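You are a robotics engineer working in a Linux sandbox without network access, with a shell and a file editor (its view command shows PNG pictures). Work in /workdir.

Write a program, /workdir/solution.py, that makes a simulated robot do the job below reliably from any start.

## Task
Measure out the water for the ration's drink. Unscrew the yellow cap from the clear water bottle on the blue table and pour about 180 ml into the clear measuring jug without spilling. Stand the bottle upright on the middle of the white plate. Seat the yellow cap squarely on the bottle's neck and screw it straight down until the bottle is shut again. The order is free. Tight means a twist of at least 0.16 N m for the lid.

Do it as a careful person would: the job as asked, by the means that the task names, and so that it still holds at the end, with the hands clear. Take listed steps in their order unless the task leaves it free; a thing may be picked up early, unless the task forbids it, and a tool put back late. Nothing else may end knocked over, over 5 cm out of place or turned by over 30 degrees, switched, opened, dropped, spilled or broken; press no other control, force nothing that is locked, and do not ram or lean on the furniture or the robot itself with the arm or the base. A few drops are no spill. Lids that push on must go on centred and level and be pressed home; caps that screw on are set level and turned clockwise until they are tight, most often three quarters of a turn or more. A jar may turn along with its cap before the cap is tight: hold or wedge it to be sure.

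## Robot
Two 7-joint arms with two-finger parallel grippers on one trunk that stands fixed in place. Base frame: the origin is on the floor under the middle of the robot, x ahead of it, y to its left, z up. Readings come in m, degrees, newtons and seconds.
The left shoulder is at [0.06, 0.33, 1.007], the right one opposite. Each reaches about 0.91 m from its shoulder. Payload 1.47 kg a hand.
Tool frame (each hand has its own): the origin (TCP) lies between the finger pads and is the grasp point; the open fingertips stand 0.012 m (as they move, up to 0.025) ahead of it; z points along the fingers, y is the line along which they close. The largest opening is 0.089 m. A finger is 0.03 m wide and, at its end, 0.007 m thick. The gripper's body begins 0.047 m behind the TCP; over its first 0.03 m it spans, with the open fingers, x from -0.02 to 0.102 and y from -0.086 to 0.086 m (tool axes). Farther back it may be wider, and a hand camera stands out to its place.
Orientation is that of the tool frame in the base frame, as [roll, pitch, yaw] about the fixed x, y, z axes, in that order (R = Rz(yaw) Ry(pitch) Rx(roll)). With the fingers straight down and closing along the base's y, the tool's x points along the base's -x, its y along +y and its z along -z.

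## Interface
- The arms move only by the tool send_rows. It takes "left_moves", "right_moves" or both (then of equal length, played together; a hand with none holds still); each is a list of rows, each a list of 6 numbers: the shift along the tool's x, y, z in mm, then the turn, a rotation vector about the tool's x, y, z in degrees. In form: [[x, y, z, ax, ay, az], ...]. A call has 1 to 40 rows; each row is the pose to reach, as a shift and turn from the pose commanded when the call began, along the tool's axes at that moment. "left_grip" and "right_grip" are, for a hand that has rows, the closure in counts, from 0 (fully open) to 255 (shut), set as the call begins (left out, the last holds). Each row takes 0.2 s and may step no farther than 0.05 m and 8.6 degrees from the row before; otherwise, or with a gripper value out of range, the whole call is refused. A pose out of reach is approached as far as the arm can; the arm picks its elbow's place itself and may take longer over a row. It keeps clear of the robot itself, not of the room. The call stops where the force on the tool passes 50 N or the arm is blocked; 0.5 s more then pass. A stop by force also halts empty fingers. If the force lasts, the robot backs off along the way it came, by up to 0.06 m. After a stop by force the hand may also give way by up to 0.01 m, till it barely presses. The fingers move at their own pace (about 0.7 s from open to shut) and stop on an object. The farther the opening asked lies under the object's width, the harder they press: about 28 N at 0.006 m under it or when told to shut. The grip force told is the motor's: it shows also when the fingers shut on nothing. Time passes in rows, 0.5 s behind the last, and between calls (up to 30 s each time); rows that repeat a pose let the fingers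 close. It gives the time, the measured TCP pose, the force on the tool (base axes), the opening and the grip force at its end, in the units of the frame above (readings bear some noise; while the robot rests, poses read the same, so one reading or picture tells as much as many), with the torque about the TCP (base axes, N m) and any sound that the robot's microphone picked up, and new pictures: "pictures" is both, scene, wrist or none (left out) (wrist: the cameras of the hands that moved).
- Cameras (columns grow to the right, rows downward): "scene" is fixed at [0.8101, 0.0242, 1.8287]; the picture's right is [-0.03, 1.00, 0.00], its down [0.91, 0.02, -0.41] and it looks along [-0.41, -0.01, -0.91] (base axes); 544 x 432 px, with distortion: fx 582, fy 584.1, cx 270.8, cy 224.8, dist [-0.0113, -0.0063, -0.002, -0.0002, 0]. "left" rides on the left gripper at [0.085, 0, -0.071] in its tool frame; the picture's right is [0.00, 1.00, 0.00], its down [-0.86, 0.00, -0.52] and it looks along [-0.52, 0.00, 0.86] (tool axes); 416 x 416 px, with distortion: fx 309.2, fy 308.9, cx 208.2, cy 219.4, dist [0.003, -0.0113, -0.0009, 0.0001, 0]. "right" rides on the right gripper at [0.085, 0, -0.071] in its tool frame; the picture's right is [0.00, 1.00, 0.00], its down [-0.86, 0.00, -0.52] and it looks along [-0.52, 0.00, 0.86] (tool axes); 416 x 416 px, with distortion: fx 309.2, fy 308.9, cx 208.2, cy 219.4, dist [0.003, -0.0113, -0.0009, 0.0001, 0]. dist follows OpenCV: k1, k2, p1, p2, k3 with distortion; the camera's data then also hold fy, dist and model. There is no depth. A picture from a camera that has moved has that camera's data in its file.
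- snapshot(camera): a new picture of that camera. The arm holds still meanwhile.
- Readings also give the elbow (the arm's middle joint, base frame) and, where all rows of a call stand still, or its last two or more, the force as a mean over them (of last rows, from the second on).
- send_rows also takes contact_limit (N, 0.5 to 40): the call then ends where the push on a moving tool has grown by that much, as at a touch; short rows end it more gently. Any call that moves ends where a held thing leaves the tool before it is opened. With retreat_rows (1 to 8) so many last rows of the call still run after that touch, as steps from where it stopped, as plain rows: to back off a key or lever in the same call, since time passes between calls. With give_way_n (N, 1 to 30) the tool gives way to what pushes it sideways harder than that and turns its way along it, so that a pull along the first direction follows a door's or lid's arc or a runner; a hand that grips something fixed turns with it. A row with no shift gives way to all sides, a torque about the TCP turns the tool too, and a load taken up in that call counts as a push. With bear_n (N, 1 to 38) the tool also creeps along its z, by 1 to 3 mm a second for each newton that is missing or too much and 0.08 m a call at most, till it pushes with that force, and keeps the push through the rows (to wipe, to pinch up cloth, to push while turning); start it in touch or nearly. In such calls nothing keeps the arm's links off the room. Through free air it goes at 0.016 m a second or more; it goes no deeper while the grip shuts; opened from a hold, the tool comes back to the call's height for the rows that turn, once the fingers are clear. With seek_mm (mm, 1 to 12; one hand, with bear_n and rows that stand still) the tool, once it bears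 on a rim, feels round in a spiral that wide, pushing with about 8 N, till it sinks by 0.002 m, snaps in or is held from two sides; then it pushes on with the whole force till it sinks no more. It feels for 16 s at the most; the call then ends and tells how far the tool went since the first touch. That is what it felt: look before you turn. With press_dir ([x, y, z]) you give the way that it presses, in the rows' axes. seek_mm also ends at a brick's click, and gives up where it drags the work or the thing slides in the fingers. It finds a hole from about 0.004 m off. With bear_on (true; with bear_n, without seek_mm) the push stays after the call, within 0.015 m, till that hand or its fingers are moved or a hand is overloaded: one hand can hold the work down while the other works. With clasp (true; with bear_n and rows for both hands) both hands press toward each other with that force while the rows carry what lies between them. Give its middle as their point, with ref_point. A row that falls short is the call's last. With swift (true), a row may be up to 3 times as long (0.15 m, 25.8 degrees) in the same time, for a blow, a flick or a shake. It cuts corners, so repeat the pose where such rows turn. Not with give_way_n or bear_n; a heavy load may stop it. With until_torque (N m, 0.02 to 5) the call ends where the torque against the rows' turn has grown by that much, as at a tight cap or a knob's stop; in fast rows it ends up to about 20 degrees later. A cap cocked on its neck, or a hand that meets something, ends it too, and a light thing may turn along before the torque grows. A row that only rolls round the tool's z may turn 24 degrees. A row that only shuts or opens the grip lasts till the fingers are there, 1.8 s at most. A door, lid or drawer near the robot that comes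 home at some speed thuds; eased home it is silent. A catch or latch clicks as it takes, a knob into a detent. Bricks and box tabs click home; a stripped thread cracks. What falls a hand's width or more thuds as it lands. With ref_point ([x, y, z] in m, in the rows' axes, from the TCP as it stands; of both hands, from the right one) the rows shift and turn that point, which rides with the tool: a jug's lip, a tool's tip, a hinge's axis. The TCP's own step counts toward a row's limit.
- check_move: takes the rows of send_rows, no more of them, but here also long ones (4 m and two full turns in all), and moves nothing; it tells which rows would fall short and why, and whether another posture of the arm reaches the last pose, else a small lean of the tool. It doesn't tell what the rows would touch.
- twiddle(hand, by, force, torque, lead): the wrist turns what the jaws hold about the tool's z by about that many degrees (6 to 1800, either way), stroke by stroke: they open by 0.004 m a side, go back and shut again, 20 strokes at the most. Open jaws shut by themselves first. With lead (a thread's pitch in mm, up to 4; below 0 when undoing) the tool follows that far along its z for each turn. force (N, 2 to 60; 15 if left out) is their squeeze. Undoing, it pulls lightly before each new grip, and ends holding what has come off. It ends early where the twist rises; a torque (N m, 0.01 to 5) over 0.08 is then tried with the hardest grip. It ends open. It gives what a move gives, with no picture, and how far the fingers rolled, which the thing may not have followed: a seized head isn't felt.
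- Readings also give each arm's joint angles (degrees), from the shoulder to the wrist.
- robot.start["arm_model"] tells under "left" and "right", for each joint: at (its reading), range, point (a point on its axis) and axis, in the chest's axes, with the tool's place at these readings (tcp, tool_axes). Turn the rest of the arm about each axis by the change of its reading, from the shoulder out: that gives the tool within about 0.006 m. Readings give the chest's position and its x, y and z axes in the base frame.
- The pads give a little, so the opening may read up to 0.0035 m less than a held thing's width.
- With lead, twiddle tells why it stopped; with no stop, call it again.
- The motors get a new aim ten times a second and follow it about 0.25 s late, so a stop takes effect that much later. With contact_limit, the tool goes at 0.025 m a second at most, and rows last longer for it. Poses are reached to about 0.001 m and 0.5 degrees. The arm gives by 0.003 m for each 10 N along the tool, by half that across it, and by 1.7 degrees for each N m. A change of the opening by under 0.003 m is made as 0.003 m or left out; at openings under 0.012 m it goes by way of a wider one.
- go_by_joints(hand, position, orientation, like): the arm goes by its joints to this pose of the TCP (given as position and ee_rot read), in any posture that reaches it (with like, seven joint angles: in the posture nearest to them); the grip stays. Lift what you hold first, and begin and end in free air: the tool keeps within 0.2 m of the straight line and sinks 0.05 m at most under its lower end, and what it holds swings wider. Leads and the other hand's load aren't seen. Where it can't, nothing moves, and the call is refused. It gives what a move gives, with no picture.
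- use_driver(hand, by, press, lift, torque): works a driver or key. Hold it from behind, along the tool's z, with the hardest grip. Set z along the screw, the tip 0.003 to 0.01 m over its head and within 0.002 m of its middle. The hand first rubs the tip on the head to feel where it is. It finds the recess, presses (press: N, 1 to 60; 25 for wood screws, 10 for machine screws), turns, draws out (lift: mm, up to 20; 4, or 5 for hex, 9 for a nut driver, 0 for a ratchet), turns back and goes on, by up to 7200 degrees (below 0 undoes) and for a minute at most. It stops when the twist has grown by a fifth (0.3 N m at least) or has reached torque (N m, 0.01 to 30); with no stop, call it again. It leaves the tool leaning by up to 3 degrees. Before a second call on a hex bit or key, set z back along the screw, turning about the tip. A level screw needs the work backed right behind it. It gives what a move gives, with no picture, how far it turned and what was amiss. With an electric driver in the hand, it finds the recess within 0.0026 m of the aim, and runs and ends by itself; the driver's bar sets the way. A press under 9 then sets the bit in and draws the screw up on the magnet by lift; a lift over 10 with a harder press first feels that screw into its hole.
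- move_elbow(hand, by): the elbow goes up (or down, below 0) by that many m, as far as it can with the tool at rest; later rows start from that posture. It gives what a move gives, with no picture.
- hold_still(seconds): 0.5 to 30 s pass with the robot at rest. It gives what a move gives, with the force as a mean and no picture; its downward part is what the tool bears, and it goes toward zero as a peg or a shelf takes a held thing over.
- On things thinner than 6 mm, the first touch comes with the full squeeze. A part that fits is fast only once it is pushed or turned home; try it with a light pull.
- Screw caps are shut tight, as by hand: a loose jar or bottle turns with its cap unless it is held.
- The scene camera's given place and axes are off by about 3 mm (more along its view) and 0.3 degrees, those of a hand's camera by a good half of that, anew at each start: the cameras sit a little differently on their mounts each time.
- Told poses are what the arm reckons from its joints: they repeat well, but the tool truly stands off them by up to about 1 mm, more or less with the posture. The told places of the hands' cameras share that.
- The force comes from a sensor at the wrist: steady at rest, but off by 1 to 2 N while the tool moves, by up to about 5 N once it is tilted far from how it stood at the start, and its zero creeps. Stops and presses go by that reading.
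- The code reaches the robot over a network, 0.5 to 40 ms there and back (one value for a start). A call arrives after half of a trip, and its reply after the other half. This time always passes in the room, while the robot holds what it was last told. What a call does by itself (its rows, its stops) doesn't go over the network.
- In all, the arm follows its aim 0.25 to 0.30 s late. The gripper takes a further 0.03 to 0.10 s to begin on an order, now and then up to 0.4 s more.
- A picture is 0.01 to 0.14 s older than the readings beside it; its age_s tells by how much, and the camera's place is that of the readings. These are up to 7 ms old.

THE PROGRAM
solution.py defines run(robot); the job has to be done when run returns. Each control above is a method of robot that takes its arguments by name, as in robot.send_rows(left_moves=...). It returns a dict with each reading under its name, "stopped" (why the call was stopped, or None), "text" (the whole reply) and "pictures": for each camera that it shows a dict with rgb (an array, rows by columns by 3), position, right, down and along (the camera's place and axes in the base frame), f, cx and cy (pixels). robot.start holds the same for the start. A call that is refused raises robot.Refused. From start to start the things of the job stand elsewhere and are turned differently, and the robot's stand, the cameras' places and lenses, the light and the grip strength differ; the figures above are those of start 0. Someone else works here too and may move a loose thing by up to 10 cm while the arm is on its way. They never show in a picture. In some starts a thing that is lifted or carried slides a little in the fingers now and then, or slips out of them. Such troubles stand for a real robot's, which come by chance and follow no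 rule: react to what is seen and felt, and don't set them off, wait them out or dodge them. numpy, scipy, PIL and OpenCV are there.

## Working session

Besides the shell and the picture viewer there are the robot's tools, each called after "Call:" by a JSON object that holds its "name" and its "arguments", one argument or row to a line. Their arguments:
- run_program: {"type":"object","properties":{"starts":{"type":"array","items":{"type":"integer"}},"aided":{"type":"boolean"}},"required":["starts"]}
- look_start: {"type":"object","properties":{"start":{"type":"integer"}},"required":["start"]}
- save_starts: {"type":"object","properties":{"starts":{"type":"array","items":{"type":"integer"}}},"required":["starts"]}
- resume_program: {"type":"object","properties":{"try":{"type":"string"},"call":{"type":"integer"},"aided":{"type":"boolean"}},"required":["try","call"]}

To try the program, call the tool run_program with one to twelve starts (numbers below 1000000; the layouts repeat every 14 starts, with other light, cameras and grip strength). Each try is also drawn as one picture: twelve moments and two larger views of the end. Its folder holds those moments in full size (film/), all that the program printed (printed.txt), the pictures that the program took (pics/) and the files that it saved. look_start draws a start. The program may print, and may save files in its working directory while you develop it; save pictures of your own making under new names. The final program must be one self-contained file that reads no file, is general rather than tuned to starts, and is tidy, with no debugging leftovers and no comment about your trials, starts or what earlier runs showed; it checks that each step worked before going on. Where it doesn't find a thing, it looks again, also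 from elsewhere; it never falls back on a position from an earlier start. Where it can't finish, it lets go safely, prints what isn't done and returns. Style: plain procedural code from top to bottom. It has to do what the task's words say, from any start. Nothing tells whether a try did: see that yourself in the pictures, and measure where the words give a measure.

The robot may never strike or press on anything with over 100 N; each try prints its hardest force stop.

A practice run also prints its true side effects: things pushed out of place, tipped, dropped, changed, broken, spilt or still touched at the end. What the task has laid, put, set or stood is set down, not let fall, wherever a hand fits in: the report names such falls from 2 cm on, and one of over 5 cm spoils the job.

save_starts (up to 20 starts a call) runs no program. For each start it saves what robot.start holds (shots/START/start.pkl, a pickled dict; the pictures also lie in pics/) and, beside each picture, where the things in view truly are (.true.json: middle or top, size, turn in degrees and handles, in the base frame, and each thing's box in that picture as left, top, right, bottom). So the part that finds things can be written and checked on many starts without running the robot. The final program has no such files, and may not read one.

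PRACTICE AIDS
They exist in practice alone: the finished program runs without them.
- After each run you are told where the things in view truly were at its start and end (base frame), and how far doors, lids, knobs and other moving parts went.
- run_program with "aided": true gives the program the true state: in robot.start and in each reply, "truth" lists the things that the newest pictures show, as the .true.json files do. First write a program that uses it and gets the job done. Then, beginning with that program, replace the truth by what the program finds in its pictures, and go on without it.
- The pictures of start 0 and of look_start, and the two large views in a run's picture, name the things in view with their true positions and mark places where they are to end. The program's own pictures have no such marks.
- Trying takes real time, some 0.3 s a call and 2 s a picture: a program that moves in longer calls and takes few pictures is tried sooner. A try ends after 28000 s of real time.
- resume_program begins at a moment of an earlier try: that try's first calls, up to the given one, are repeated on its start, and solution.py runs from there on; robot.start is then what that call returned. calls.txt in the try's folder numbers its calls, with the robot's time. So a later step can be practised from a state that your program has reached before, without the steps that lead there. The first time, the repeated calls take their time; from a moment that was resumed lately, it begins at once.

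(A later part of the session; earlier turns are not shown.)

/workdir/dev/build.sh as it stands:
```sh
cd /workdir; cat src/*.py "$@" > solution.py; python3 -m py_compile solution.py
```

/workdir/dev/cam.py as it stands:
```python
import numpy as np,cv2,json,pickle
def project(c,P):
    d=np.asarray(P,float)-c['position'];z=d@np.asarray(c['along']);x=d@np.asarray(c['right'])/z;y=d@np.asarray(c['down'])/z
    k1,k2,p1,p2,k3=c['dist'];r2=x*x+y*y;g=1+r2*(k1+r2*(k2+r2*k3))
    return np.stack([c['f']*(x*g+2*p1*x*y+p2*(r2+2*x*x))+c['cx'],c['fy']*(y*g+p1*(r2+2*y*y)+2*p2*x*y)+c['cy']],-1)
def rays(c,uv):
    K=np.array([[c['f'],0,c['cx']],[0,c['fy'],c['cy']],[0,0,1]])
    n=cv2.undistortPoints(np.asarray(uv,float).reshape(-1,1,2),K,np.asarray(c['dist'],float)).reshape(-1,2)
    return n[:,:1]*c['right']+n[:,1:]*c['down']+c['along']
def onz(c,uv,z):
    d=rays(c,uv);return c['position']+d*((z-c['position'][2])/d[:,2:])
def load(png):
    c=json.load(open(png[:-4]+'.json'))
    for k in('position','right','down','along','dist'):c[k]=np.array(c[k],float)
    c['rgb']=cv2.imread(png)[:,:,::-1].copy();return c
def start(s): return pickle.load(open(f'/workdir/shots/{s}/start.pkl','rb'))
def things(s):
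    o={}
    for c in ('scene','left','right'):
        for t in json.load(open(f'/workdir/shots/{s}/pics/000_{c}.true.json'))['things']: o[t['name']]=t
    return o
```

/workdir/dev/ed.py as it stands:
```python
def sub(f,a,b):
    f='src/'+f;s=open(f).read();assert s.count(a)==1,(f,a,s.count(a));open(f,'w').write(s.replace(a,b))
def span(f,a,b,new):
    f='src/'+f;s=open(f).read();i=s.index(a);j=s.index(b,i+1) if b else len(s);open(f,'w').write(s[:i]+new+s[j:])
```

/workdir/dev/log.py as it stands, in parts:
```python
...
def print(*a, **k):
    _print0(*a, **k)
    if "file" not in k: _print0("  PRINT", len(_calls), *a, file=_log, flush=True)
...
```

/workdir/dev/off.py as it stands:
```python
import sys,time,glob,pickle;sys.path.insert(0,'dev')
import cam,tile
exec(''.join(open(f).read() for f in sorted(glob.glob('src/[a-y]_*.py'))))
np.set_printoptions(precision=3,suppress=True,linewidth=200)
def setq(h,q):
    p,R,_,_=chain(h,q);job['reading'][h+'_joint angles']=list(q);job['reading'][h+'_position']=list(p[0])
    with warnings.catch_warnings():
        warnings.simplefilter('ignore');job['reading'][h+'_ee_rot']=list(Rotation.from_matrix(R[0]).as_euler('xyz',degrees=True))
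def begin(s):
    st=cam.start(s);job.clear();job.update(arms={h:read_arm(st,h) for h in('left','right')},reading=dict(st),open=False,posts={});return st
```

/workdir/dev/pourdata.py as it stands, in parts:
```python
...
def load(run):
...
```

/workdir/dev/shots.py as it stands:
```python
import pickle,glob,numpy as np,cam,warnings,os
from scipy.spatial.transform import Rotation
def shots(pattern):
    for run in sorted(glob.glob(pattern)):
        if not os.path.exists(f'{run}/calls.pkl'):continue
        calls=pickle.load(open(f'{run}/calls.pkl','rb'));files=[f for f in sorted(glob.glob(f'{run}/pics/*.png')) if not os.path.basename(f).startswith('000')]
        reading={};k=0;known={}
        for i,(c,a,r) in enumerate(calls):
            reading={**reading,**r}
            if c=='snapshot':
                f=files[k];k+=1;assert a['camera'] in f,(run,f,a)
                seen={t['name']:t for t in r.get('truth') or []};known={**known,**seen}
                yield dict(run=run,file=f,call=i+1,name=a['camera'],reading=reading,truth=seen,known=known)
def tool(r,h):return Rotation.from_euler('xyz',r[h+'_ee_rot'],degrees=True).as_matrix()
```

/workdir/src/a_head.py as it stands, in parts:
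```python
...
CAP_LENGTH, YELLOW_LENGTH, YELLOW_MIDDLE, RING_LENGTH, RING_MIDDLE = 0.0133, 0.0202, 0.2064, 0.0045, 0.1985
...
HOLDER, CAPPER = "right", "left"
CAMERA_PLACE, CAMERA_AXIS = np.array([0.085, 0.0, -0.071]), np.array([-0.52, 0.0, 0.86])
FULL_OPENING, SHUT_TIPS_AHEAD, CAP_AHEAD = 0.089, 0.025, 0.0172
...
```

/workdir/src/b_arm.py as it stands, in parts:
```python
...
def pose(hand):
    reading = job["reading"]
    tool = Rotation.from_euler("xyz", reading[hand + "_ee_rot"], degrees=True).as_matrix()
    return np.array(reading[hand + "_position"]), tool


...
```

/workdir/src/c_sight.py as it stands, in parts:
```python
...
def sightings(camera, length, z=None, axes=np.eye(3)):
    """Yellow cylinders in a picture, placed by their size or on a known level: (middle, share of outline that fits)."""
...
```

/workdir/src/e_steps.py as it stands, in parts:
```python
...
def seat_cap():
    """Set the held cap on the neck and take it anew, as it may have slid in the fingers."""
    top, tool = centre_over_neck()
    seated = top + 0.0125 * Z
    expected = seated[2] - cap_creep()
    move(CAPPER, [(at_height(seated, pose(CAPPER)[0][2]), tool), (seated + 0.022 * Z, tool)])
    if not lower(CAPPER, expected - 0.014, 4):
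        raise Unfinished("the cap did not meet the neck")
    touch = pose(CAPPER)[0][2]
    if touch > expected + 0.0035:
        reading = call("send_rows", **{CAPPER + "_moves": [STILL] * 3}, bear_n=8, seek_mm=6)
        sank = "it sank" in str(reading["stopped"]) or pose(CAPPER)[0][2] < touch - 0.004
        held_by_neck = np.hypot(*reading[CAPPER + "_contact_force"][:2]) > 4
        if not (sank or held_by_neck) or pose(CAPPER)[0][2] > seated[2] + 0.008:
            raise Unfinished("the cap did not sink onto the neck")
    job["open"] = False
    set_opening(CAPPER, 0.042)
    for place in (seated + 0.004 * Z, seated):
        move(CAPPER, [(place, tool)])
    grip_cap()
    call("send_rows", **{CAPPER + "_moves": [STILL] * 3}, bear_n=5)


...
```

```bash
cd /workdir; sh dev/build.sh; cat > dev/t32.py <<'EOF'
exec(open('dev/off.py').read())
from shots import *
begin(0)
rows=[]
for run in sorted(glob.glob('runs/0[345][0-9]_*')):
    try: calls=pickle.load(open(run+'/calls.pkl','rb'))
    except Exception: continue
    try: S={s['call']:s for s in shots(run)}
    except Exception: continue
    rd={};shut=None;lastpic=None;first=None
    for i,(c,k,r) in enumerate(calls):
        rd={**rd,**r}
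        held=0.028<rd.get('left_opening',0)<0.034
        if i+1 in S and S[i+1]['name']=='left' and held:
            lastpic=S[i+1]; first=first or lastpic
        if c=='send_rows' and 'left_moves' in k and 'contact_limit' in k and r['stopped']:
            if rd['left_opening']<0.005 and shut is None: shut=rd['left_position'][2]-SHUT_TIPS_AHEAD
            elif held and shut and lastpic:
                def creep(s):
                    cm=cam.load(s['file']);R=tool(s['reading'],'left');p=np.array(s['reading']['left_position'])
                    ways=[R.T@(m-cm['position']) for m,_ in sightings(cm,CAP_LENGTH) if np.linalg.norm(m-p)<0.04]
                    est=max([-9]+[CAP_AHEAD-CAMERA_PLACE[2]+CAMERA_PLACE[0]*w[2]/w[0] for w in ways])
                    t=s['truth'].get('lid');tr=CAP_AHEAD-(R.T@(np.array(t['centre'])-p))[2] if t else np.nan
                    return 1000*est,1000*tr
                e,t=creep(lastpic);e0,t0=creep(first)
                d=1000*(rd['left_position'][2]-shut-0.0125)
                nxt=calls[i+1] if i+1<len(calls) else None
                seek=nxt and 'seek_mm' in nxt[1]
                print(run[5:],f'touch-seated {d:5.1f} est {e:5.1f} true {t:5.1f} first {e0:5.1f} {t0:5.1f} | used {d+max(e,0):5.1f} exact {d+t:5.1f}', 'SEEK %.1f %s %s'%(1000*(nxt[2]['left_position'][2]-rd['left_position'][2]),nxt[2]['left_contact_force'],str(nxt[2]['stopped'])[:50]) if seek else '')
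                rows.append((d+max(e,0),d+t,e-t))
rows=np.array(rows);print(np.nanpercentile(rows,[0,5,25,50,75,95,100],axis=0))
EOF
python3 dev/t32.py
```

```text
030_start17 touch-seated  -0.2 est   3.3 true   2.0 first   2.0   2.5 | used   3.1 exact   1.8 
030_start18 touch-seated   1.2 est   0.9 true   0.9 first  -0.5   0.6 | used   2.1 exact   2.1 
030_start19 touch-seated   0.6 est   2.3 true   0.4 first   1.4   1.4 | used   2.9 exact   1.0 
030_start20 touch-seated   0.1 est   4.9 true   1.5 first   4.2   2.1 | used   5.0 exact   1.6 
030_start23 touch-seated   2.0 est  -1.3 true  -0.1 first  -3.1   0.2 | used   2.0 exact   1.9 
030_start24 touch-seated  -9.7 est   8.6 true  11.9 first  -4.4   1.0 | used  -1.1 exact   2.2 
030_start25 touch-seated   0.6 est   1.3 true   1.1 first  -0.9   0.8 | used   1.9 exact   1.7 
030_start26 touch-seated   4.7 est   6.7 true   3.5 first   2.9   0.7 | used  11.4 exact   8.2 SEEK -6.3 [0.4, -0.8, 0.6] stopped in row 3 (left hand): it sank and bears ag
031_start31 touch-seated   6.5 est   2.5 true   1.8 first   0.5   2.0 | used   9.0 exact   8.3 SEEK -6.3 [-1.2, 0.6, 0.8] stopped in row 3 (left hand): it sank and bears ag
031_start32 touch-seated   1.0 est   2.3 true   1.6 first   1.1   0.9 | used   3.3 exact   2.6 
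031_start34 touch-seated  12.7 est   1.4 true  -4.7 first   0.0  -4.5 | used  14.1 exact   8.0 SEEK -6.4 [-0.9, 0.3, -0.4] stopped in row 3 (left hand): it sank and bears ag
031_start34 touch-seated  13.0 est   1.2 true  -4.2 first   0.0  -4.5 | used  14.2 exact   8.8 SEEK -6.6 [-0.4, -0.4, 0.3] stopped in row 3 (left hand): it sank and bears ag
031_start34 touch-seated  11.0 est   3.7 true  -2.0 first   0.0  -4.5 | used  14.7 exact   9.0 SEEK -6.6 [-0.6, -0.6, 0.4] stopped in row 3 (left hand): it sank and bears ag
031_start34 touch-seated -202.3 est   3.7 true  -2.0 first   0.0  -4.5 | used -198.6 exact -204.3 
031_start39 touch-seated   4.8 est  -2.8 true   3.2 first  -5.7   2.2 | used   4.8 exact   8.0 SEEK -6.0 [-0.5, 0.1, 0.7] stopped in row 3 (left hand): it sank and bears ag
036_start207 touch-seated  -5.6 est   6.4 true   7.4 first   3.7   4.4 | used   0.8 exact   1.8 
036_start216 touch-seated   1.4 est   2.0 true  -0.0 first   3.1   0.2 | used   3.4 exact   1.4 
036_start217 touch-seated   5.5 est   4.2 true   3.5 first   4.8   3.3 | used   9.7 exact   9.0 SEEK -6.6 [-0.4, -0.2, 0.8] stopped in row 3 (left hand): it sank and bears ag
036_start222 touch-seated   7.9 est   2.8 true   0.9 first   2.8   0.4 | used  10.7 exact   8.8 SEEK -5.9 [0.0, -0.8, 0.6] stopped in row 3 (left hand): it sank and bears ag
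036_start228 touch-seated   1.2 est   0.9 true   0.6 first   1.1   0.7 | used   2.1 exact   1.8 
036_start237 touch-seated   1.3 est  -1.9 true   0.8 first  -0.1   1.1 | used   1.3 exact   2.1 
036_start248 touch-seated   0.6 est   2.3 true   2.3 first   2.0   2.1 | used   2.9 exact   2.9 
036_start253 touch-seated   2.3 est  -2.3 true   0.0 first   0.3   0.1 | used   2.3 exact   2.3 
036_start261 touch-seated   7.2 est   1.2 true   1.0 first   1.8   1.5 | used   8.4 exact   8.2 SEEK -6.2 [0.1, -0.5, 0.7] stopped in row 3 (left hand): it sank and bears ag
038_start211 touch-seated   8.0 est   1.4 true   1.1 first   1.2   0.2 | used   9.4 exact   9.1 SEEK -6.4 [-0.4, 0.4, 0.8] stopped in row 3 (left hand): it sank and bears ag
038_start251 touch-seated   7.6 est  -3.2 true   1.1 first  -2.0   1.2 | used   7.6 exact   8.7 SEEK -6.6 [0.5, 0.0, 0.7] stopped in row 3 (left hand): it sank and bears ag
038_start300 touch-seated   7.5 est  -0.4 true   0.7 first   0.7   0.3 | used   7.5 exact   8.2 SEEK -6.5 [-0.4, -0.2, 0.5] stopped in row 3 (left hand): it sank and bears ag
038_start301 touch-seated   1.2 est   0.1 true   0.9 first   0.3   1.2 | used   1.3 exact   2.1 
038_start302 touch-seated  -4.0 est   3.9 true   5.3 first   0.3   0.8 | used  -0.1 exact   1.3 
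038_start303 touch-seated   0.2 est   0.7 true  -0.2 first   1.4   0.4 | used   0.9 exact   0.0 
038_start304 touch-seated  -0.4 est   3.5 true   1.4 first   2.6   0.4 | used   3.1 exact   1.0 
038_start305 touch-seated  -8.6 est  10.7 true   9.0 first   5.0   2.8 | used   2.1 exact   0.4 
038_start306 touch-seated   7.4 est  -1.5 true   1.2 first  -0.5   1.1 | used   7.4 exact   8.6 SEEK -6.1 [-0.2, -0.3, 0.8] stopped in row 3 (left hand): it sank and bears ag
038_start307 touch-seated   7.9 est   0.3 true  -0.6 first   1.4   0.4 | used   8.2 exact   7.3 SEEK -6.3 [0.8, 0.4, 0.3] stopped in row 3 (left hand): it sank and bears ag
038_start308 touch-seated   0.9 est   2.5 true   0.7 first   1.6   1.1 | used   3.4 exact   1.6 
038_start309 touch-seated   1.2 est   3.5 true   1.4 first   3.5   1.3 | used   4.7 exact   2.6 
047_start1011 touch-seated   1.4 est   3.7 true   0.7 first   4.2   0.7 | used   5.1 exact   2.1 SEEK 0.4 [-7.9, -4.5, 9.5] None
047_start1011 touch-seated  -2.6 est   7.6 true   5.1 first   4.2   0.7 | used   5.0 exact   2.5 SEEK 0.4 [-7.7, -4.2, 9.6] None
047_start1011 touch-seated  -7.0 est  11.8 true   9.4 first   4.2   0.7 | used   4.8 exact   2.4 SEEK 0.3 [6.1, -3.7, 9.0] None
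047_start1011 touch-seated -203.1 est  11.8 true   9.4 first   4.2   0.7 | used -191.3 exact -193.7 
047_start1013 touch-seated   7.9 est   1.4 true   1.0 first   1.6   0.8 | used   9.3 exact   8.9 SEEK -6.6 [1.2, 0.1, 0.5] stopped in row 3 (left hand): it sank and bears ag
047_start1014 touch-seated  -7.5 est  15.7 true  15.0 first   8.9   8.1 | used   8.2 exact   7.5 SEEK -6.5 [0.9, 0.3, 0.3] stopped in row 3 (left hand): it sank and bears ag
048_start1011 touch-seated   1.8 est   3.4 true  -0.6 first   4.1   0.5 | used   5.2 exact   1.2 SEEK 0.7 [-7.3, -4.8, 10.3] None
048_start1013 touch-seated  -4.9 est   7.0 true   5.9 first   3.3   3.6 | used   2.1 exact   1.0 
048_start1014 touch-seated   0.4 est   2.5 true   2.1 first   1.9   1.1 | used   2.9 exact   2.5 
048_start304 touch-seated  -2.8 est   4.9 true   4.0 first   6.1   4.0 | used   2.1 exact   1.2 
048_start400 touch-seated  -4.9 est   2.5 true   6.7 first  -2.5   1.0 | used  -2.4 exact   1.8 
048_start401 touch-seated   1.7 est  -0.5 true   0.1 first   0.1   0.2 | used   1.7 exact   1.8 
048_start402 touch-seated   1.6 est   9.9 true   5.5 first  10.2   6.5 | used  11.5 exact   7.1 SEEK -5.9 [-0.2, -0.2, 0.9] stopped in row 3 (left hand): it sank and bears ag
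048_start403 touch-seated   0.8 est   3.2 true   1.0 first   3.8   1.3 | used   4.0 exact   1.8 SEEK 0.5 [7.1, -2.6, 7.7] None
049_start404 touch-seated   1.0 est  -0.8 true   0.8 first   0.5   0.8 | used   1.0 exact   1.8 
049_start406 touch-seated   1.4 est   0.5 true   0.6 first   0.6   0.4 | used   1.9 exact   2.0 
050_start407 touch-seated   1.5 est   5.3 true   0.5 first   4.7   0.2 | used   6.8 exact   2.0 SEEK 0.5 [-8.5, 0.2, 8.5] None
050_start408 touch-seated   1.5 est   4.0 true  -0.4 first   4.9   0.4 | used   5.5 exact   1.1 SEEK 0.2 [-6.6, -3.3, 9.5] None
050_start409 touch-seated   1.6 est  -0.8 true   0.6 first  -0.7   0.1 | used   1.6 exact   2.2 
050_start410 touch-seated   1.4 est   1.4 true  -0.3 first   2.2   0.0 | used   2.8 exact   1.1 
050_start411 touch-seated   1.1 est   4.1 true   0.3 first   4.0   1.4 | used   5.2 exact   1.4 SEEK 0.2 [6.8, -3.8, 7.4] None
050_start412 touch-seated   0.7 est   1.1 true   1.0 first   1.5   0.8 | used   1.8 exact   1.7 
050_start413 touch-seated   0.0 est   1.9 true   1.5 first   0.7   0.1 | used   1.9 exact   1.5 
050_start419 touch-seated -14.0 est  17.0 true  15.9 first   3.5   0.9 | used   3.0 exact   1.9 
050_start420 touch-seated   1.2 est  -0.0 true   0.0 first  -0.3   0.3 | used   1.2 exact   1.2 
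050_start423 touch-seated  -5.0 est   8.8 true   6.9 first   3.5   0.4 | used   3.8 exact   1.9 SEEK 0.3 [7.0, -3.7, 7.7] None
050_start425 touch-seated  -1.7 est   6.3 true   3.9 first   3.6   1.6 | used   4.6 exact   2.2 SEEK 0.1 [-7.1, -2.7, 10.1] None
050_start426 touch-seated   0.7 est   3.3 true   0.8 first   4.1   0.5 | used   4.0 exact   1.5 SEEK 0.7 [-9.3, 0.1, 9.0] None
[[-198.613 -204.285   -6.003]
 [  -0.974    0.488   -3.232]
 [   1.921    1.501   -0.069]
 [   3.339    2.002    0.887]
 [   6.956    7.146    2.352]
 [  11.454    8.886    5.315]
 [  14.687    9.102    6.12 ]]
```

```bash
cd /workdir; python3 - <<'EOF'
exec(open('dev/ed.py').read())
sub('e_steps.py','''        if not (sank or held_by_neck) or pose(CAPPER)[0][2] > seated[2] + 0.008:
''','''        if pose(CAPPER)[0][2] > (seated[2] if sank or held_by_neck else expected) + 0.008:
''')
EOF
sh dev/build.sh dev/log.py; cat dev/showpour.py; sed -n 40,80p dev/t19.py; cat dev/spilltest.py; cat dev/fault.py | head -40
```

```text
import pickle,numpy as np,sys,warnings
from scipy.spatial.transform import Rotation
warnings.simplefilter('ignore')
for run in sys.argv[1:]:
    calls=pickle.load(open(f'{run}/calls.pkl','rb'));print('==',run);line=[];t0=None;w=[];held=None
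    for i,(c,k,r) in enumerate(calls):
        if 'right_ee_rot' not in r:continue
        R=Rotation.from_euler('xyz',r['right_ee_rot'],degrees=True).as_matrix();tilt=np.degrees(np.arccos(np.clip(R[2,0],-1,1)))
        if c=='hold_still' and tilt>30:line.append(round(-r['right_mean force'][2]/0.00981));t0=tilt
        elif line:print(f'  call {i} tilt {t0:.1f} drop {line[0]-line[-1]}',line);line=[]
        if c=='hold_still' and tilt<30:
            v=-r['right_mean force'][2]/0.00981
            if r['right_opening']<0.07:held=v
            else:print('  weigh',round(held-v),'z',r['right_position'][2])
    return ts+0.1,np.array(out)
def force(d,ts,W,scale=1):
    r=d['reads'];e=r[:,1]-np.interp(r[:,0],ts,W);same=np.diff(r[:,2])==0
    return np.diff(e)[same]/np.hypot(2*scale,0.08*np.diff(r[:,1])[same])
def res(p,n,g=None,show=False):
    C=np.append(p[:8],0);k,tare=p[8],p[10];g=p[9] if g is None else g;o=[0.02*np.diff(C[:7],2),[p[9]/1,p[11]/0.15]]
    for d in SP:
        ts,W=sim(d['track'],301,p[11],C,k,n,g);o+=[[(301-W[-1]-d['exact'])/1.2],force(d,ts,W,2)]
    if show:print('exact',np.array([x[0]*1.2 for x in o[2::2]]).round(1))
    for i,d in enumerate(D):
        W0,lean=p[12+2*i:14+2*i];ts,W=sim(d['track'],W0,lean,C,k,n,g);w=d['weighs'];m=np.interp(w[:,0],ts,W)+tare
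        o+=[force(d,ts,W),(w[:,1]-m)/(2.5+0.03*m),[lean/0.2]]
        if '011_start8' in d['run']:o.append([W0-301,(lean-p[11])/0.03])
        if d['exact']:o.append([(W0-W[-1]-d['exact'])/1.0])
        if show:print(d['run'],'W0',round(W0),'lean',round(lean,2),'poured',round(W0-W[-1]),'weigh res',(w[:,1]-m).round())
    return np.concatenate(o)
p0=[370,300,230,163,107,59,28,11,12,0,20,0]+sum(([d['weighs'][0,1]-20,0] for d in D),[])
for n,g in((1.5,0),(1.25,0),(1.25,None),(1,0),(1,None)):
    f=least_squares(res,p0,args=(n,g),x_scale=[10]*8+[1,0.02,3,0.1]+[4,0.2]*len(D),max_nfev=15);print(n,g,'C',f.x[:8],'k,g,tare,lean8',f.x[8:12].round(3),'cost',round(f.cost,1),len(f.fun))
    if (n,g)==(1.25,0):res(f.x,n,g,True)

def bring_to_jug(weight):
    spot = job["bottle"] if apart(job["bottle"], job["jug"]) > 0.16 else bare_spots(job["bottle"], 0.065)[1][0]
    stand_aside()
    yaws, dislikes = side_yaws(spot)
    carry([[pouring_pose(spot, yaw, tilt) for tilt in (0, 30, 70, 92, 110)] for yaw in yaws], dislikes)
    job["aim"] = spot, finger_heading()
    tilt_bottle(tilt_that_keeps(weight + 40) - 2)
    call("hold_still", seconds=2)
def shut_bottle():
    raise KeyError("stop")
_p1 = picture
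def picture(c):
    import sys
    return None if isinstance(sys.exc_info()[1], KeyError) else _p1(c)


# ======== fault injection (development only)
_faults = set()
def _fire(name):
    if name in _faults:
        _faults.discard(name); print("FAULT", name); return True
def _after(name, action):
    f = globals()[name]
    def g(*a, **k):
        out = f(*a, **k); action(); return out
    globals()[name] = g
def _before(name, action):
    f = globals()[name]
    def g(*a, **k):
        action(); return f(*a, **k)
    globals()[name] = g
def _shift():
    return 0.1 * heading(_rng.uniform(0, 360))
def _a1():
    if _fire("bottle moved"): note_bottle(job["bottle"] + _shift())
    if _fire("plate moved"): job["plate"] = job["plate"] + _shift()
_after("survey", _a1)
def _a2():
    if _fire("jug moved"): note_jug(job["jug"] + _shift(), 0)
_before("bring_to_jug", _a2)
def _a3():
    if _fire("cap drop late"): set_opening(CAPPER, 0.04)
_after("pour", _a3)
def _a4():
    if _fire("cap drop early"):
        set_opening(CAPPER, 0.04); raise Unfinished("injected")
_after("open_bottle", _a4)
def _a5():
    if not job["open"] and "full weight" in job and _fire("bottle drop plate"):
        set_opening(HOLDER, 0.075); raise Unfinished("injected")
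    if not job["open"] and "full weight" not in job and _fire("bottle drop first"):
        set_opening(HOLDER, 0.075); raise Unfinished("injected")
_after("carry", _a5)
def _a6():
```

Call:
{"name": "run_program", "arguments": {
  "starts": [2006,2002],
  "aided": true
}}

```text
start 2006: the program ran to its end; ended at 357 s after 216 calls; force stops 0; side effects: none; picture: runs/056_start2006/film.png
truly, at the start (base frame, m): water bottle middle [0.59, 0.045, 0.856], turned -149.0 degrees; measuring jug middle [0.434, 0.315, 0.822], turned -11.0 degrees; side plate middle [0.735, -0.231, 0.76], turned -131.0 degrees; lid middle [0.59, 0.045, 0.96], turned -149.0 degrees
truly, at the end (base frame, m): water bottle middle [0.734, -0.233, 0.863], turned 173.0 degrees; measuring jug middle [0.434, 0.315, 0.822], turned -11.0 degrees; side plate middle [0.735, -0.231, 0.76], turned -131.0 degrees; lid middle [0.734, -0.233, 0.966], turned -80.0 degrees
truly, parts that move: dial turns from 0 (shut) to 355 (open) degrees: 0 at the start, 0 to 0 on the way, 0 at the end; kitchen scale tare button slides from 0 (shut) to 2 (open) mm: -0 at the start, -0 to -0 on the way, -0 at the end
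By the bottle's weight, the jug holds 180 ml.
The water is measured out, and the shut bottle stands on the plate.
calls 216 time 357.4

start 2002: the program ran to its end; ended at 351 s after 212 calls; force stops 0; side effects: none; picture: runs/056_start2002/film.png
truly, at the start (base frame, m): water bottle middle [0.52, -0.004, 0.856], turned 85.0 degrees; measuring jug middle [0.545, 0.195, 0.822], turned -82.0 degrees; side plate middle [0.644, -0.185, 0.76], turned -137.0 degrees; lid middle [0.52, -0.004, 0.96], turned 85.0 degrees
truly, at the end (base frame, m): water bottle middle [0.643, -0.185, 0.863], turned 29.0 degrees; measuring jug middle [0.545, 0.195, 0.822], turned -82.0 degrees; side plate middle [0.644, -0.185, 0.76], turned -137.0 degrees; lid middle [0.643, -0.185, 0.966], turned -136.0 degrees
truly, parts that move: dial turns from 0 (shut) to 355 (open) degrees: 0 at the start, 0 to 0 on the way, 0 at the end; kitchen scale tare button slides from 0 (shut) to 2 (open) mm: -0 at the start, -0 to -0 on the way, -0 at the end
By the bottle's weight, the jug holds 175 ml.
The water is measured out, and the shut bottle stands on the plate.
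calls 212 time 350.9
```

```bash
cd /workdir; python3 dev/showpour.py runs/056_start2006; grep -E 'weigh_bottle|pour|seat_cap|creep|STOP' runs/056_start2006/log.txt | cut -c1-160; grep -E 'seat_cap|creep|STOP' runs/056_start2002/log.txt | cut -c1-160; paste <(sed -n '75,130p' runs/051_start2006/calls.txt) <(sed -n '75,130p' runs/056_start2006/calls.txt)
```

```text
== runs/056_start2006
  weigh 286 z 0.8425
  weigh 246 z 0.8419
  weigh 276 z 0.8418
  weigh 212 z 0.8415
  weigh 267 z 0.8424
  call 94 tilt 81.8 drop 0 [-36]
  call 96 tilt 86.0 drop 0 [-24]
  call 102 tilt 88.1 drop 30 [-55, -65, -74, -81, -85]
  call 108 tilt 90.6 drop 30 [-72, -83, -90, -98, -102]
  call 114 tilt 93.1 drop 37 [-99, -111, -121, -129, -136]
  call 120 tilt 95.5 drop 26 [-143, -152, -159, -163, -169]
  weigh 84 z 0.8409
  weigh 88 z 0.8405
  weigh 102 z 0.8415
  weigh 83 z 0.8406
  weigh 85 z 0.8407
   call 40 send_rows left t 43.2 STOP stopped in row 13 (left hand): touch  [0.5915, 0.0452, 0.9913] [-0.2, 0.1, 0.8] [0.02, 0.01, 0.0] 0.0 None
   call 45 twiddle left t 78.1 STOP it has come off its thread and is still held  [0.5918, 0.0459, 0.9848] [-0.2, 0.0, 0.0] [0.0, -0.02, 0.0] 0.0313 -291.0
weigh_bottle 47-77 t 113.4 262.9969
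pour 93-121 t 175.8 265.4978
   call 127 send_rows right t 196.4 STOP stopped in row 31 (right hand): touch  [0.593, 0.0497, 0.8577] [2.0, -0.2, 2.5] [-0.34, 0.17, 0.3] 0.0588 None
weigh_bottle 134-164 t 237.2 85.2871
cap_creep 170-171 t 246.0 0.0039
   call 173 send_rows left t 252.4 STOP stopped in row 21 (left hand): touch  [0.5974, 0.0576, 0.9753] [-0.1, -0.1, 0.9] [-0.06, -0.03, -0.01] 0.0313 None
seat_cap 164-178 t 257.6 
   call 179 twiddle left t 292.3 STOP the twist at the wrist rose to the torque asked for  [0.5974, 0.0575, 0.9759] [-0.1, 0.3, 0.0] [-0.06, 0.01, 0.01] 0.0473 
   call 184 send_rows left t 300.6 STOP stopped in row 14 (left hand): touch  [0.5975, 0.0562, 0.9913] [-0.3, 0.3, 1.2] [-0.04, -0.04, 0.0] 0.0 None
   call 212 send_rows right t 352.1 STOP stopped in row 6 (right hand): touch  [0.7346, -0.2322, 0.8435] [1.0, -0.5, 2.0] [-0.17, 0.21, 0.14] 0.0588 None
   call 40 send_rows left t 44.6 STOP stopped in row 12 (left hand): touch  [0.5209, -0.0041, 0.9904] [-0.2, 0.3, 0.8] [-0.02, -0.01, 0.01] 0.0 None
   call 45 twiddle left t 79.1 STOP it has come off its thread and is still held  [0.5206, -0.0034, 0.984] [0.2, -0.2, -0.1] [0.03, 0.04, 0.0] 0.0316 -311.0
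   call 124 send_rows right t 185.5 STOP stopped in row 32 (right hand): touch  [0.5228, 0.0016, 0.8555] [-1.0, 2.0, 0.5] [0.0, 0.01, -0.15] 0.0596 None
cap_creep 167-168 t 238.1 0.0029
   call 170 send_rows left t 243.8 STOP stopped in row 17 (left hand): touch  [0.5236, -0.0025, 0.9793] [-1.0, 0.2, 0.5] [0.01, -0.08, -0.01] 0.0308 None
seat_cap 161-176 t 267.3 
   call 177 twiddle left t 293.5 STOP the twist at the wrist rose to the torque asked for  [0.5227, -0.0036, 0.9739] [-0.7, 0.1, 0.5] [0.0, -0.1, -0.01] 0.0472 
   call 182 send_rows left t 301.7 STOP stopped in row 14 (left hand): touch  [0.5235, -0.0043, 0.9907] [-0.6, -0.2, 1.0] [0.03, -0.07, 0.0] 0.0 None
   call 208 send_rows right t 345.4 STOP stopped in row 6 (right hand): touch  [0.6417, -0.1854, 0.843] [-0.4, 0.7, -0.2] [0.07, -0.07, -0.1] 0.0588 None
75 111.8 s hold_still	75 111.1 s hold_still
76 112.5 s send_rows	76 111.8 s send_rows
77 114.0 s send_rows	77 113.4 s send_rows
78 115.3 s go_by_joints	78 115.4 s go_by_joints
79 116.3 s go_by_joints	79 116.5 s go_by_joints
80 117.3 s go_by_joints	80 117.6 s go_by_joints
81 118.5 s go_by_joints	81 119.4 s go_by_joints
82 119.6 s go_by_joints	82 120.5 s go_by_joints
83 120.8 s go_by_joints	83 121.7 s go_by_joints
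84 120.8 s snapshot	84 121.7 s snapshot
85 122.7 s send_rows	85 123.7 s send_rows
86 133.3 s send_rows	86 134.3 s send_rows
87 135.6 s send_rows	87 136.7 s send_rows
88 137.5 s send_rows	88 138.6 s send_rows
89 138.3 s send_rows	89 139.3 s send_rows
90 138.3 s snapshot	90 139.3 s snapshot
91 143.2 s send_rows	91 144.3 s send_rows
92 143.2 s snapshot	92 144.3 s snapshot
93 143.6 s snapshot	93 144.6 s snapshot
94 144.7 s hold_still	94 145.7 s hold_still
95 145.4 s send_rows	95 146.4 s send_rows
96 146.4 s hold_still	96 147.4 s hold_still
97 147.1 s send_rows	97 148.2 s send_rows
98 148.1 s hold_still	98 149.2 s hold_still
99 149.1 s hold_still	99 150.2 s hold_still
100 150.2 s hold_still	100 151.2 s hold_still
101 151.2 s hold_still	101 152.2 s hold_still
102 152.2 s hold_still	102 153.2 s hold_still
103 152.9 s send_rows	103 153.9 s send_rows
104 153.9 s hold_still	104 154.9 s hold_still
105 154.9 s hold_still	105 155.9 s hold_still
106 155.9 s hold_still	106 156.9 s hold_still
107 156.9 s hold_still	107 157.9 s hold_still
108 157.7 s send_rows	108 158.9 s hold_still
109 158.7 s hold_still	109 159.7 s send_rows
110 159.7 s hold_still	110 160.7 s hold_still
111 160.7 s hold_still	111 161.7 s hold_still
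112 161.7 s hold_still	112 162.7 s hold_still
113 162.7 s hold_still	113 163.7 s hold_still
114 163.4 s send_rows	114 164.7 s hold_still
115 164.4 s hold_still	115 165.4 s send_rows
116 165.4 s hold_still	116 166.4 s hold_still
117 166.4 s hold_still	117 167.4 s hold_still
118 167.4 s hold_still	118 168.4 s hold_still
119 168.4 s hold_still	119 169.4 s hold_still
120 169.5 s hold_still	120 170.4 s hold_still
121 170.5 s hold_still	121 175.8 s send_rows
122 175.8 s send_rows	122 177.4 s send_rows
123 177.5 s send_rows	123 181.3 s send_rows
124 181.4 s send_rows	124 182.1 s send_rows
125 182.2 s send_rows	125 184.0 s send_rows
126 184.1 s send_rows	126 189.7 s send_rows
127 189.8 s send_rows	127 196.4 s send_rows
128 196.5 s send_rows	128 197.7 s send_rows
129 197.8 s send_rows	129 200.2 s send_rows
130 200.3 s send_rows	130 200.2 s snapshot
```

```bash
cd /workdir; cat > dev/t33.py <<'EOF'
import pickle,numpy as np,sys,warnings,glob,re
from scipy.spatial.transform import Rotation
warnings.simplefilter('ignore')
for run in sorted(glob.glob('runs/04[1-9]_*')+glob.glob('runs/05*_*')+glob.glob('runs/03[6-9]_*')):
    try: calls=pickle.load(open(f'{run}/calls.pkl','rb'))
    except Exception: continue
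    groups=[];last=-99;held=None
    for i,(c,k,r) in enumerate(calls):
        if 'right_ee_rot' not in r:continue
        R=Rotation.from_euler('xyz',r['right_ee_rot'],degrees=True).as_matrix();tilt=np.degrees(np.arccos(np.clip(R[2,0],-1,1)))
        if c=='hold_still' and tilt<30:
            v=-r['right_mean force'][2]/0.00981
            if r['right_opening']<0.07:held=v
            else:
                if i-last>8:groups.append([])
                groups[-1].append((round(held),round(v)));last=i
    log=open(f'{run}/log.txt').read()
    p=re.findall(r'^pour \S+ t \S+ (\S+)',log,re.M);sp=re.findall(r'TRUE_SPILL (\S+)',open(f'{run}/printed.txt').read())
    if groups:print(run[5:],' | '.join(' '.join(f'{a-b:4d}' for a,b in g)+f' ={np.mean(sorted(a-b for a,b in g)[1:-1]):4.0f}' for g in groups),'filter',[round(float(x)) for x in p],sp)
    if '056_start2006' in run: print(groups)
EOF
python3 dev/t33.py
```

```text
036_start207  298  274  275  274  265 = 274 |  100   99  100   97  103 = 100 filter [277] []
036_start216  304  307  301  269  283 = 296 |  113  113  113  135  120 = 115 filter [295] []
036_start217  331  314  313  304  288 = 310 |  119  136  128  133  143 = 132 filter [311] []
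036_start222  257  290  292  251  254 = 267 |  100   91   87   86   96 =  91 filter [269] []
036_start228  292  257  269  280  281 = 277 |   96  103   91  100  104 = 100 filter [280] []
036_start237  315  273  289  306  283 = 293 |  123  137  130  126  118 = 126 filter [296] []
036_start248  249  265  268  270  271 = 268 |   86   81   83   88   83 =  84 filter [264] []
036_start253  277  279  275  274  278 = 277 |   99   89  116   99  103 = 100 filter [277] []
036_start261  259  284  262  314  268 = 271 |   94   91   95   90   86 =  92 filter [270] []
038_start211  318  296  314  294  314 = 308 |  131  129  133  134  130 = 131 filter [312] []
038_start251  263  257  276  260  271 = 265 |   87   87   87   87   87 =  87 filter [265] []
038_start300  318  318  296  314  319 = 317 |  136  148  143  133  144 = 141 filter [321] []
038_start301  296  305  290  277  287 = 291 |  123  129  125  122  117 = 123 filter [292] []
038_start302  310  281  272  305  314 = 299 |  127  106   95  120  125 = 117 filter [301] []
038_start303  297  308  294  312  284 = 300 |  133  128  132  131  121 = 130 filter [305] []
038_start304  279  295  295  311  306 = 299 |  118  114  124  105  121 = 118 filter [296] []
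038_start305  241  243  293  272  271 = 262 |  105  108  112   99  110 = 108 filter [281] []
038_start306  215  241  240  247  240 = 240 |   74   74   65   70   70 =  71 filter [252] []
038_start307  309  315  315  313  311 = 313 |  139  131  136  140  133 = 136 filter [312] []
038_start308  288  339  326  281  249 = 298 |  115  122  123  142  117 = 121 filter [297] []
038_start309  302  275  323  313  293 = 303 |  131  128  129  144  132 = 131 filter [306] []
039_start300  324  312  322  305  321 = 318 |  146  145  145  142  146 = 145 filter [321] []
039_start301  296  299  303  262  303 = 299 |  119  122  133  124  115 = 122 filter [298] []
039_start302  309  281  253  310  287 = 292 |  114  108  116  113  119 = 114 filter [296] []
039_start303  120  309  331  301  289 = 300 |  121  111  130  102  127 = 120 filter [302] []
039_start304  295  296  269  283  284 = 287 |  110  110  107  105   99 = 107 filter [289] []
039_start305  289  280  263  254  294 = 277 |  104  106  111   97  103 = 104 filter [280] []
039_start306  279  282  262  207  236 = 259 |   78   80   73   82   84 =  80 filter [260] []
039_start307  307  311  311  313  327 = 312 |  134  141  141  138  146 = 140 filter [315] []
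039_start308  227  287  290  281  279 = 282 |  105  111  109   99  106 = 107 filter [285] []
039_start309  311  306  324  304  301 = 307 |  143  136  145  122  138 = 139 filter [312] []
047_start1011  288  297  304  288  299 = 295 |  120  106  121  113  119 = 117 filter [296] []
047_start1013  228  266  256  256  247 = 253 |   70   68   85   63   59 =  67 filter [254] []
047_start1014  274  273  251  265  278 = 271 |  100   98  100  101   99 = 100 filter [272] []
048_start1011  310  315  291  278  290 = 297 |  102  118  111  117  109 = 112 filter [296] []
048_start1013  260  255  261  263  264 = 261 |   77   79   78   70   88 =  78 filter [261] []
048_start1014  271  275  272  273  254 = 272 |  100   95   97  103  104 = 100 filter [276] []
048_start304  274  283  285  279  283 = 282 |  113  109  110  104  101 = 108 filter [284] []
048_start400  279  248  273  286  278 = 277 |  107  106  104   85  112 = 106 filter [283] []
048_start401  278  287  258  273  284 = 278 |  101   93  107   99   96 =  99 filter [283] []
048_start402  241  258  230  247  215 = 239 |   59   56   59   60   67 =  59 filter [241] []
048_start403  247  259  258  247  250 = 252 |   75   71   74   72   69 =  72 filter [254] []
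049_start404  271  277  294  288  287 = 284 |  287  290  284  298  263 = 287 |  102  103   97  103  104 = 103 filter [284] []
049_start406  301  309  291  310  301 = 304 |  119  127  120  121  122 = 121 filter [302] []
050_start407  274  250  283  264  281 = 273 |   97   97   97   99  101 =  98 filter [276] []
050_start408  328  326  316  299  327 = 323 |  148  155  137  142  138 = 143 filter [322] []
050_start409  260  258  259  271  260 = 260 |   76   84   81   81   82 =  81 filter [263] []
050_start410  306  286  259  283  294 = 288 |  104  102   95  106   97 = 101 filter [287] []
050_start411  291  249  282  272  285 = 280 |   99  103   99   94   99 =  99 filter [279] []
050_start412  270  274  255  271  270 = 270 |   98  111   94   93   96 =  96 filter [272] []
050_start413  289  281  179  305  340 = 292 |  112  109  106   82  121 = 109 filter [293] []
050_start419  274  292  288  283  278 = 283 |  281  285  287  292  274 = 284 |  109  119  108  123  104 = 112 filter [286] []
050_start420  283  279  272  271  258 = 274 |   96   99   91   95   97 =  96 filter [274] []
050_start423  270  273  263  264  257 = 266 |   83   81   84   81   64 =  82 filter [264] []
050_start425  280  299  290  288  275 = 286 |  112  111  102  105  109 = 108 filter [287] []
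050_start426  255  260  265  262  268 = 262 |   88   82   82   85   85 =  84 filter [265] []
056_start2002  255  279  277  293  253 = 270 |   96  118   98  100  103 = 100 filter [275] []
056_start2006  287  246  276  212  267 = 263 |   84   88  102   82   84 =  85 filter [265] []
[[(96, -191), (34, -212), (94, -182), (51, -161), (50, -217)], [(-125, -209), (-125, -213), (-95, -197), (-139, -221), (-136, -220)]]
```

```bash
cd /workdir; sh dev/build.sh; awk 'length>120' solution.py; grep -nE 'LOG|truth|pickle|open\(|start [0-9]|TODO|debug' solution.py; wc -l solution.py; cp solution.py dev/final_v3.py
```

```text
1200 solution.py
```

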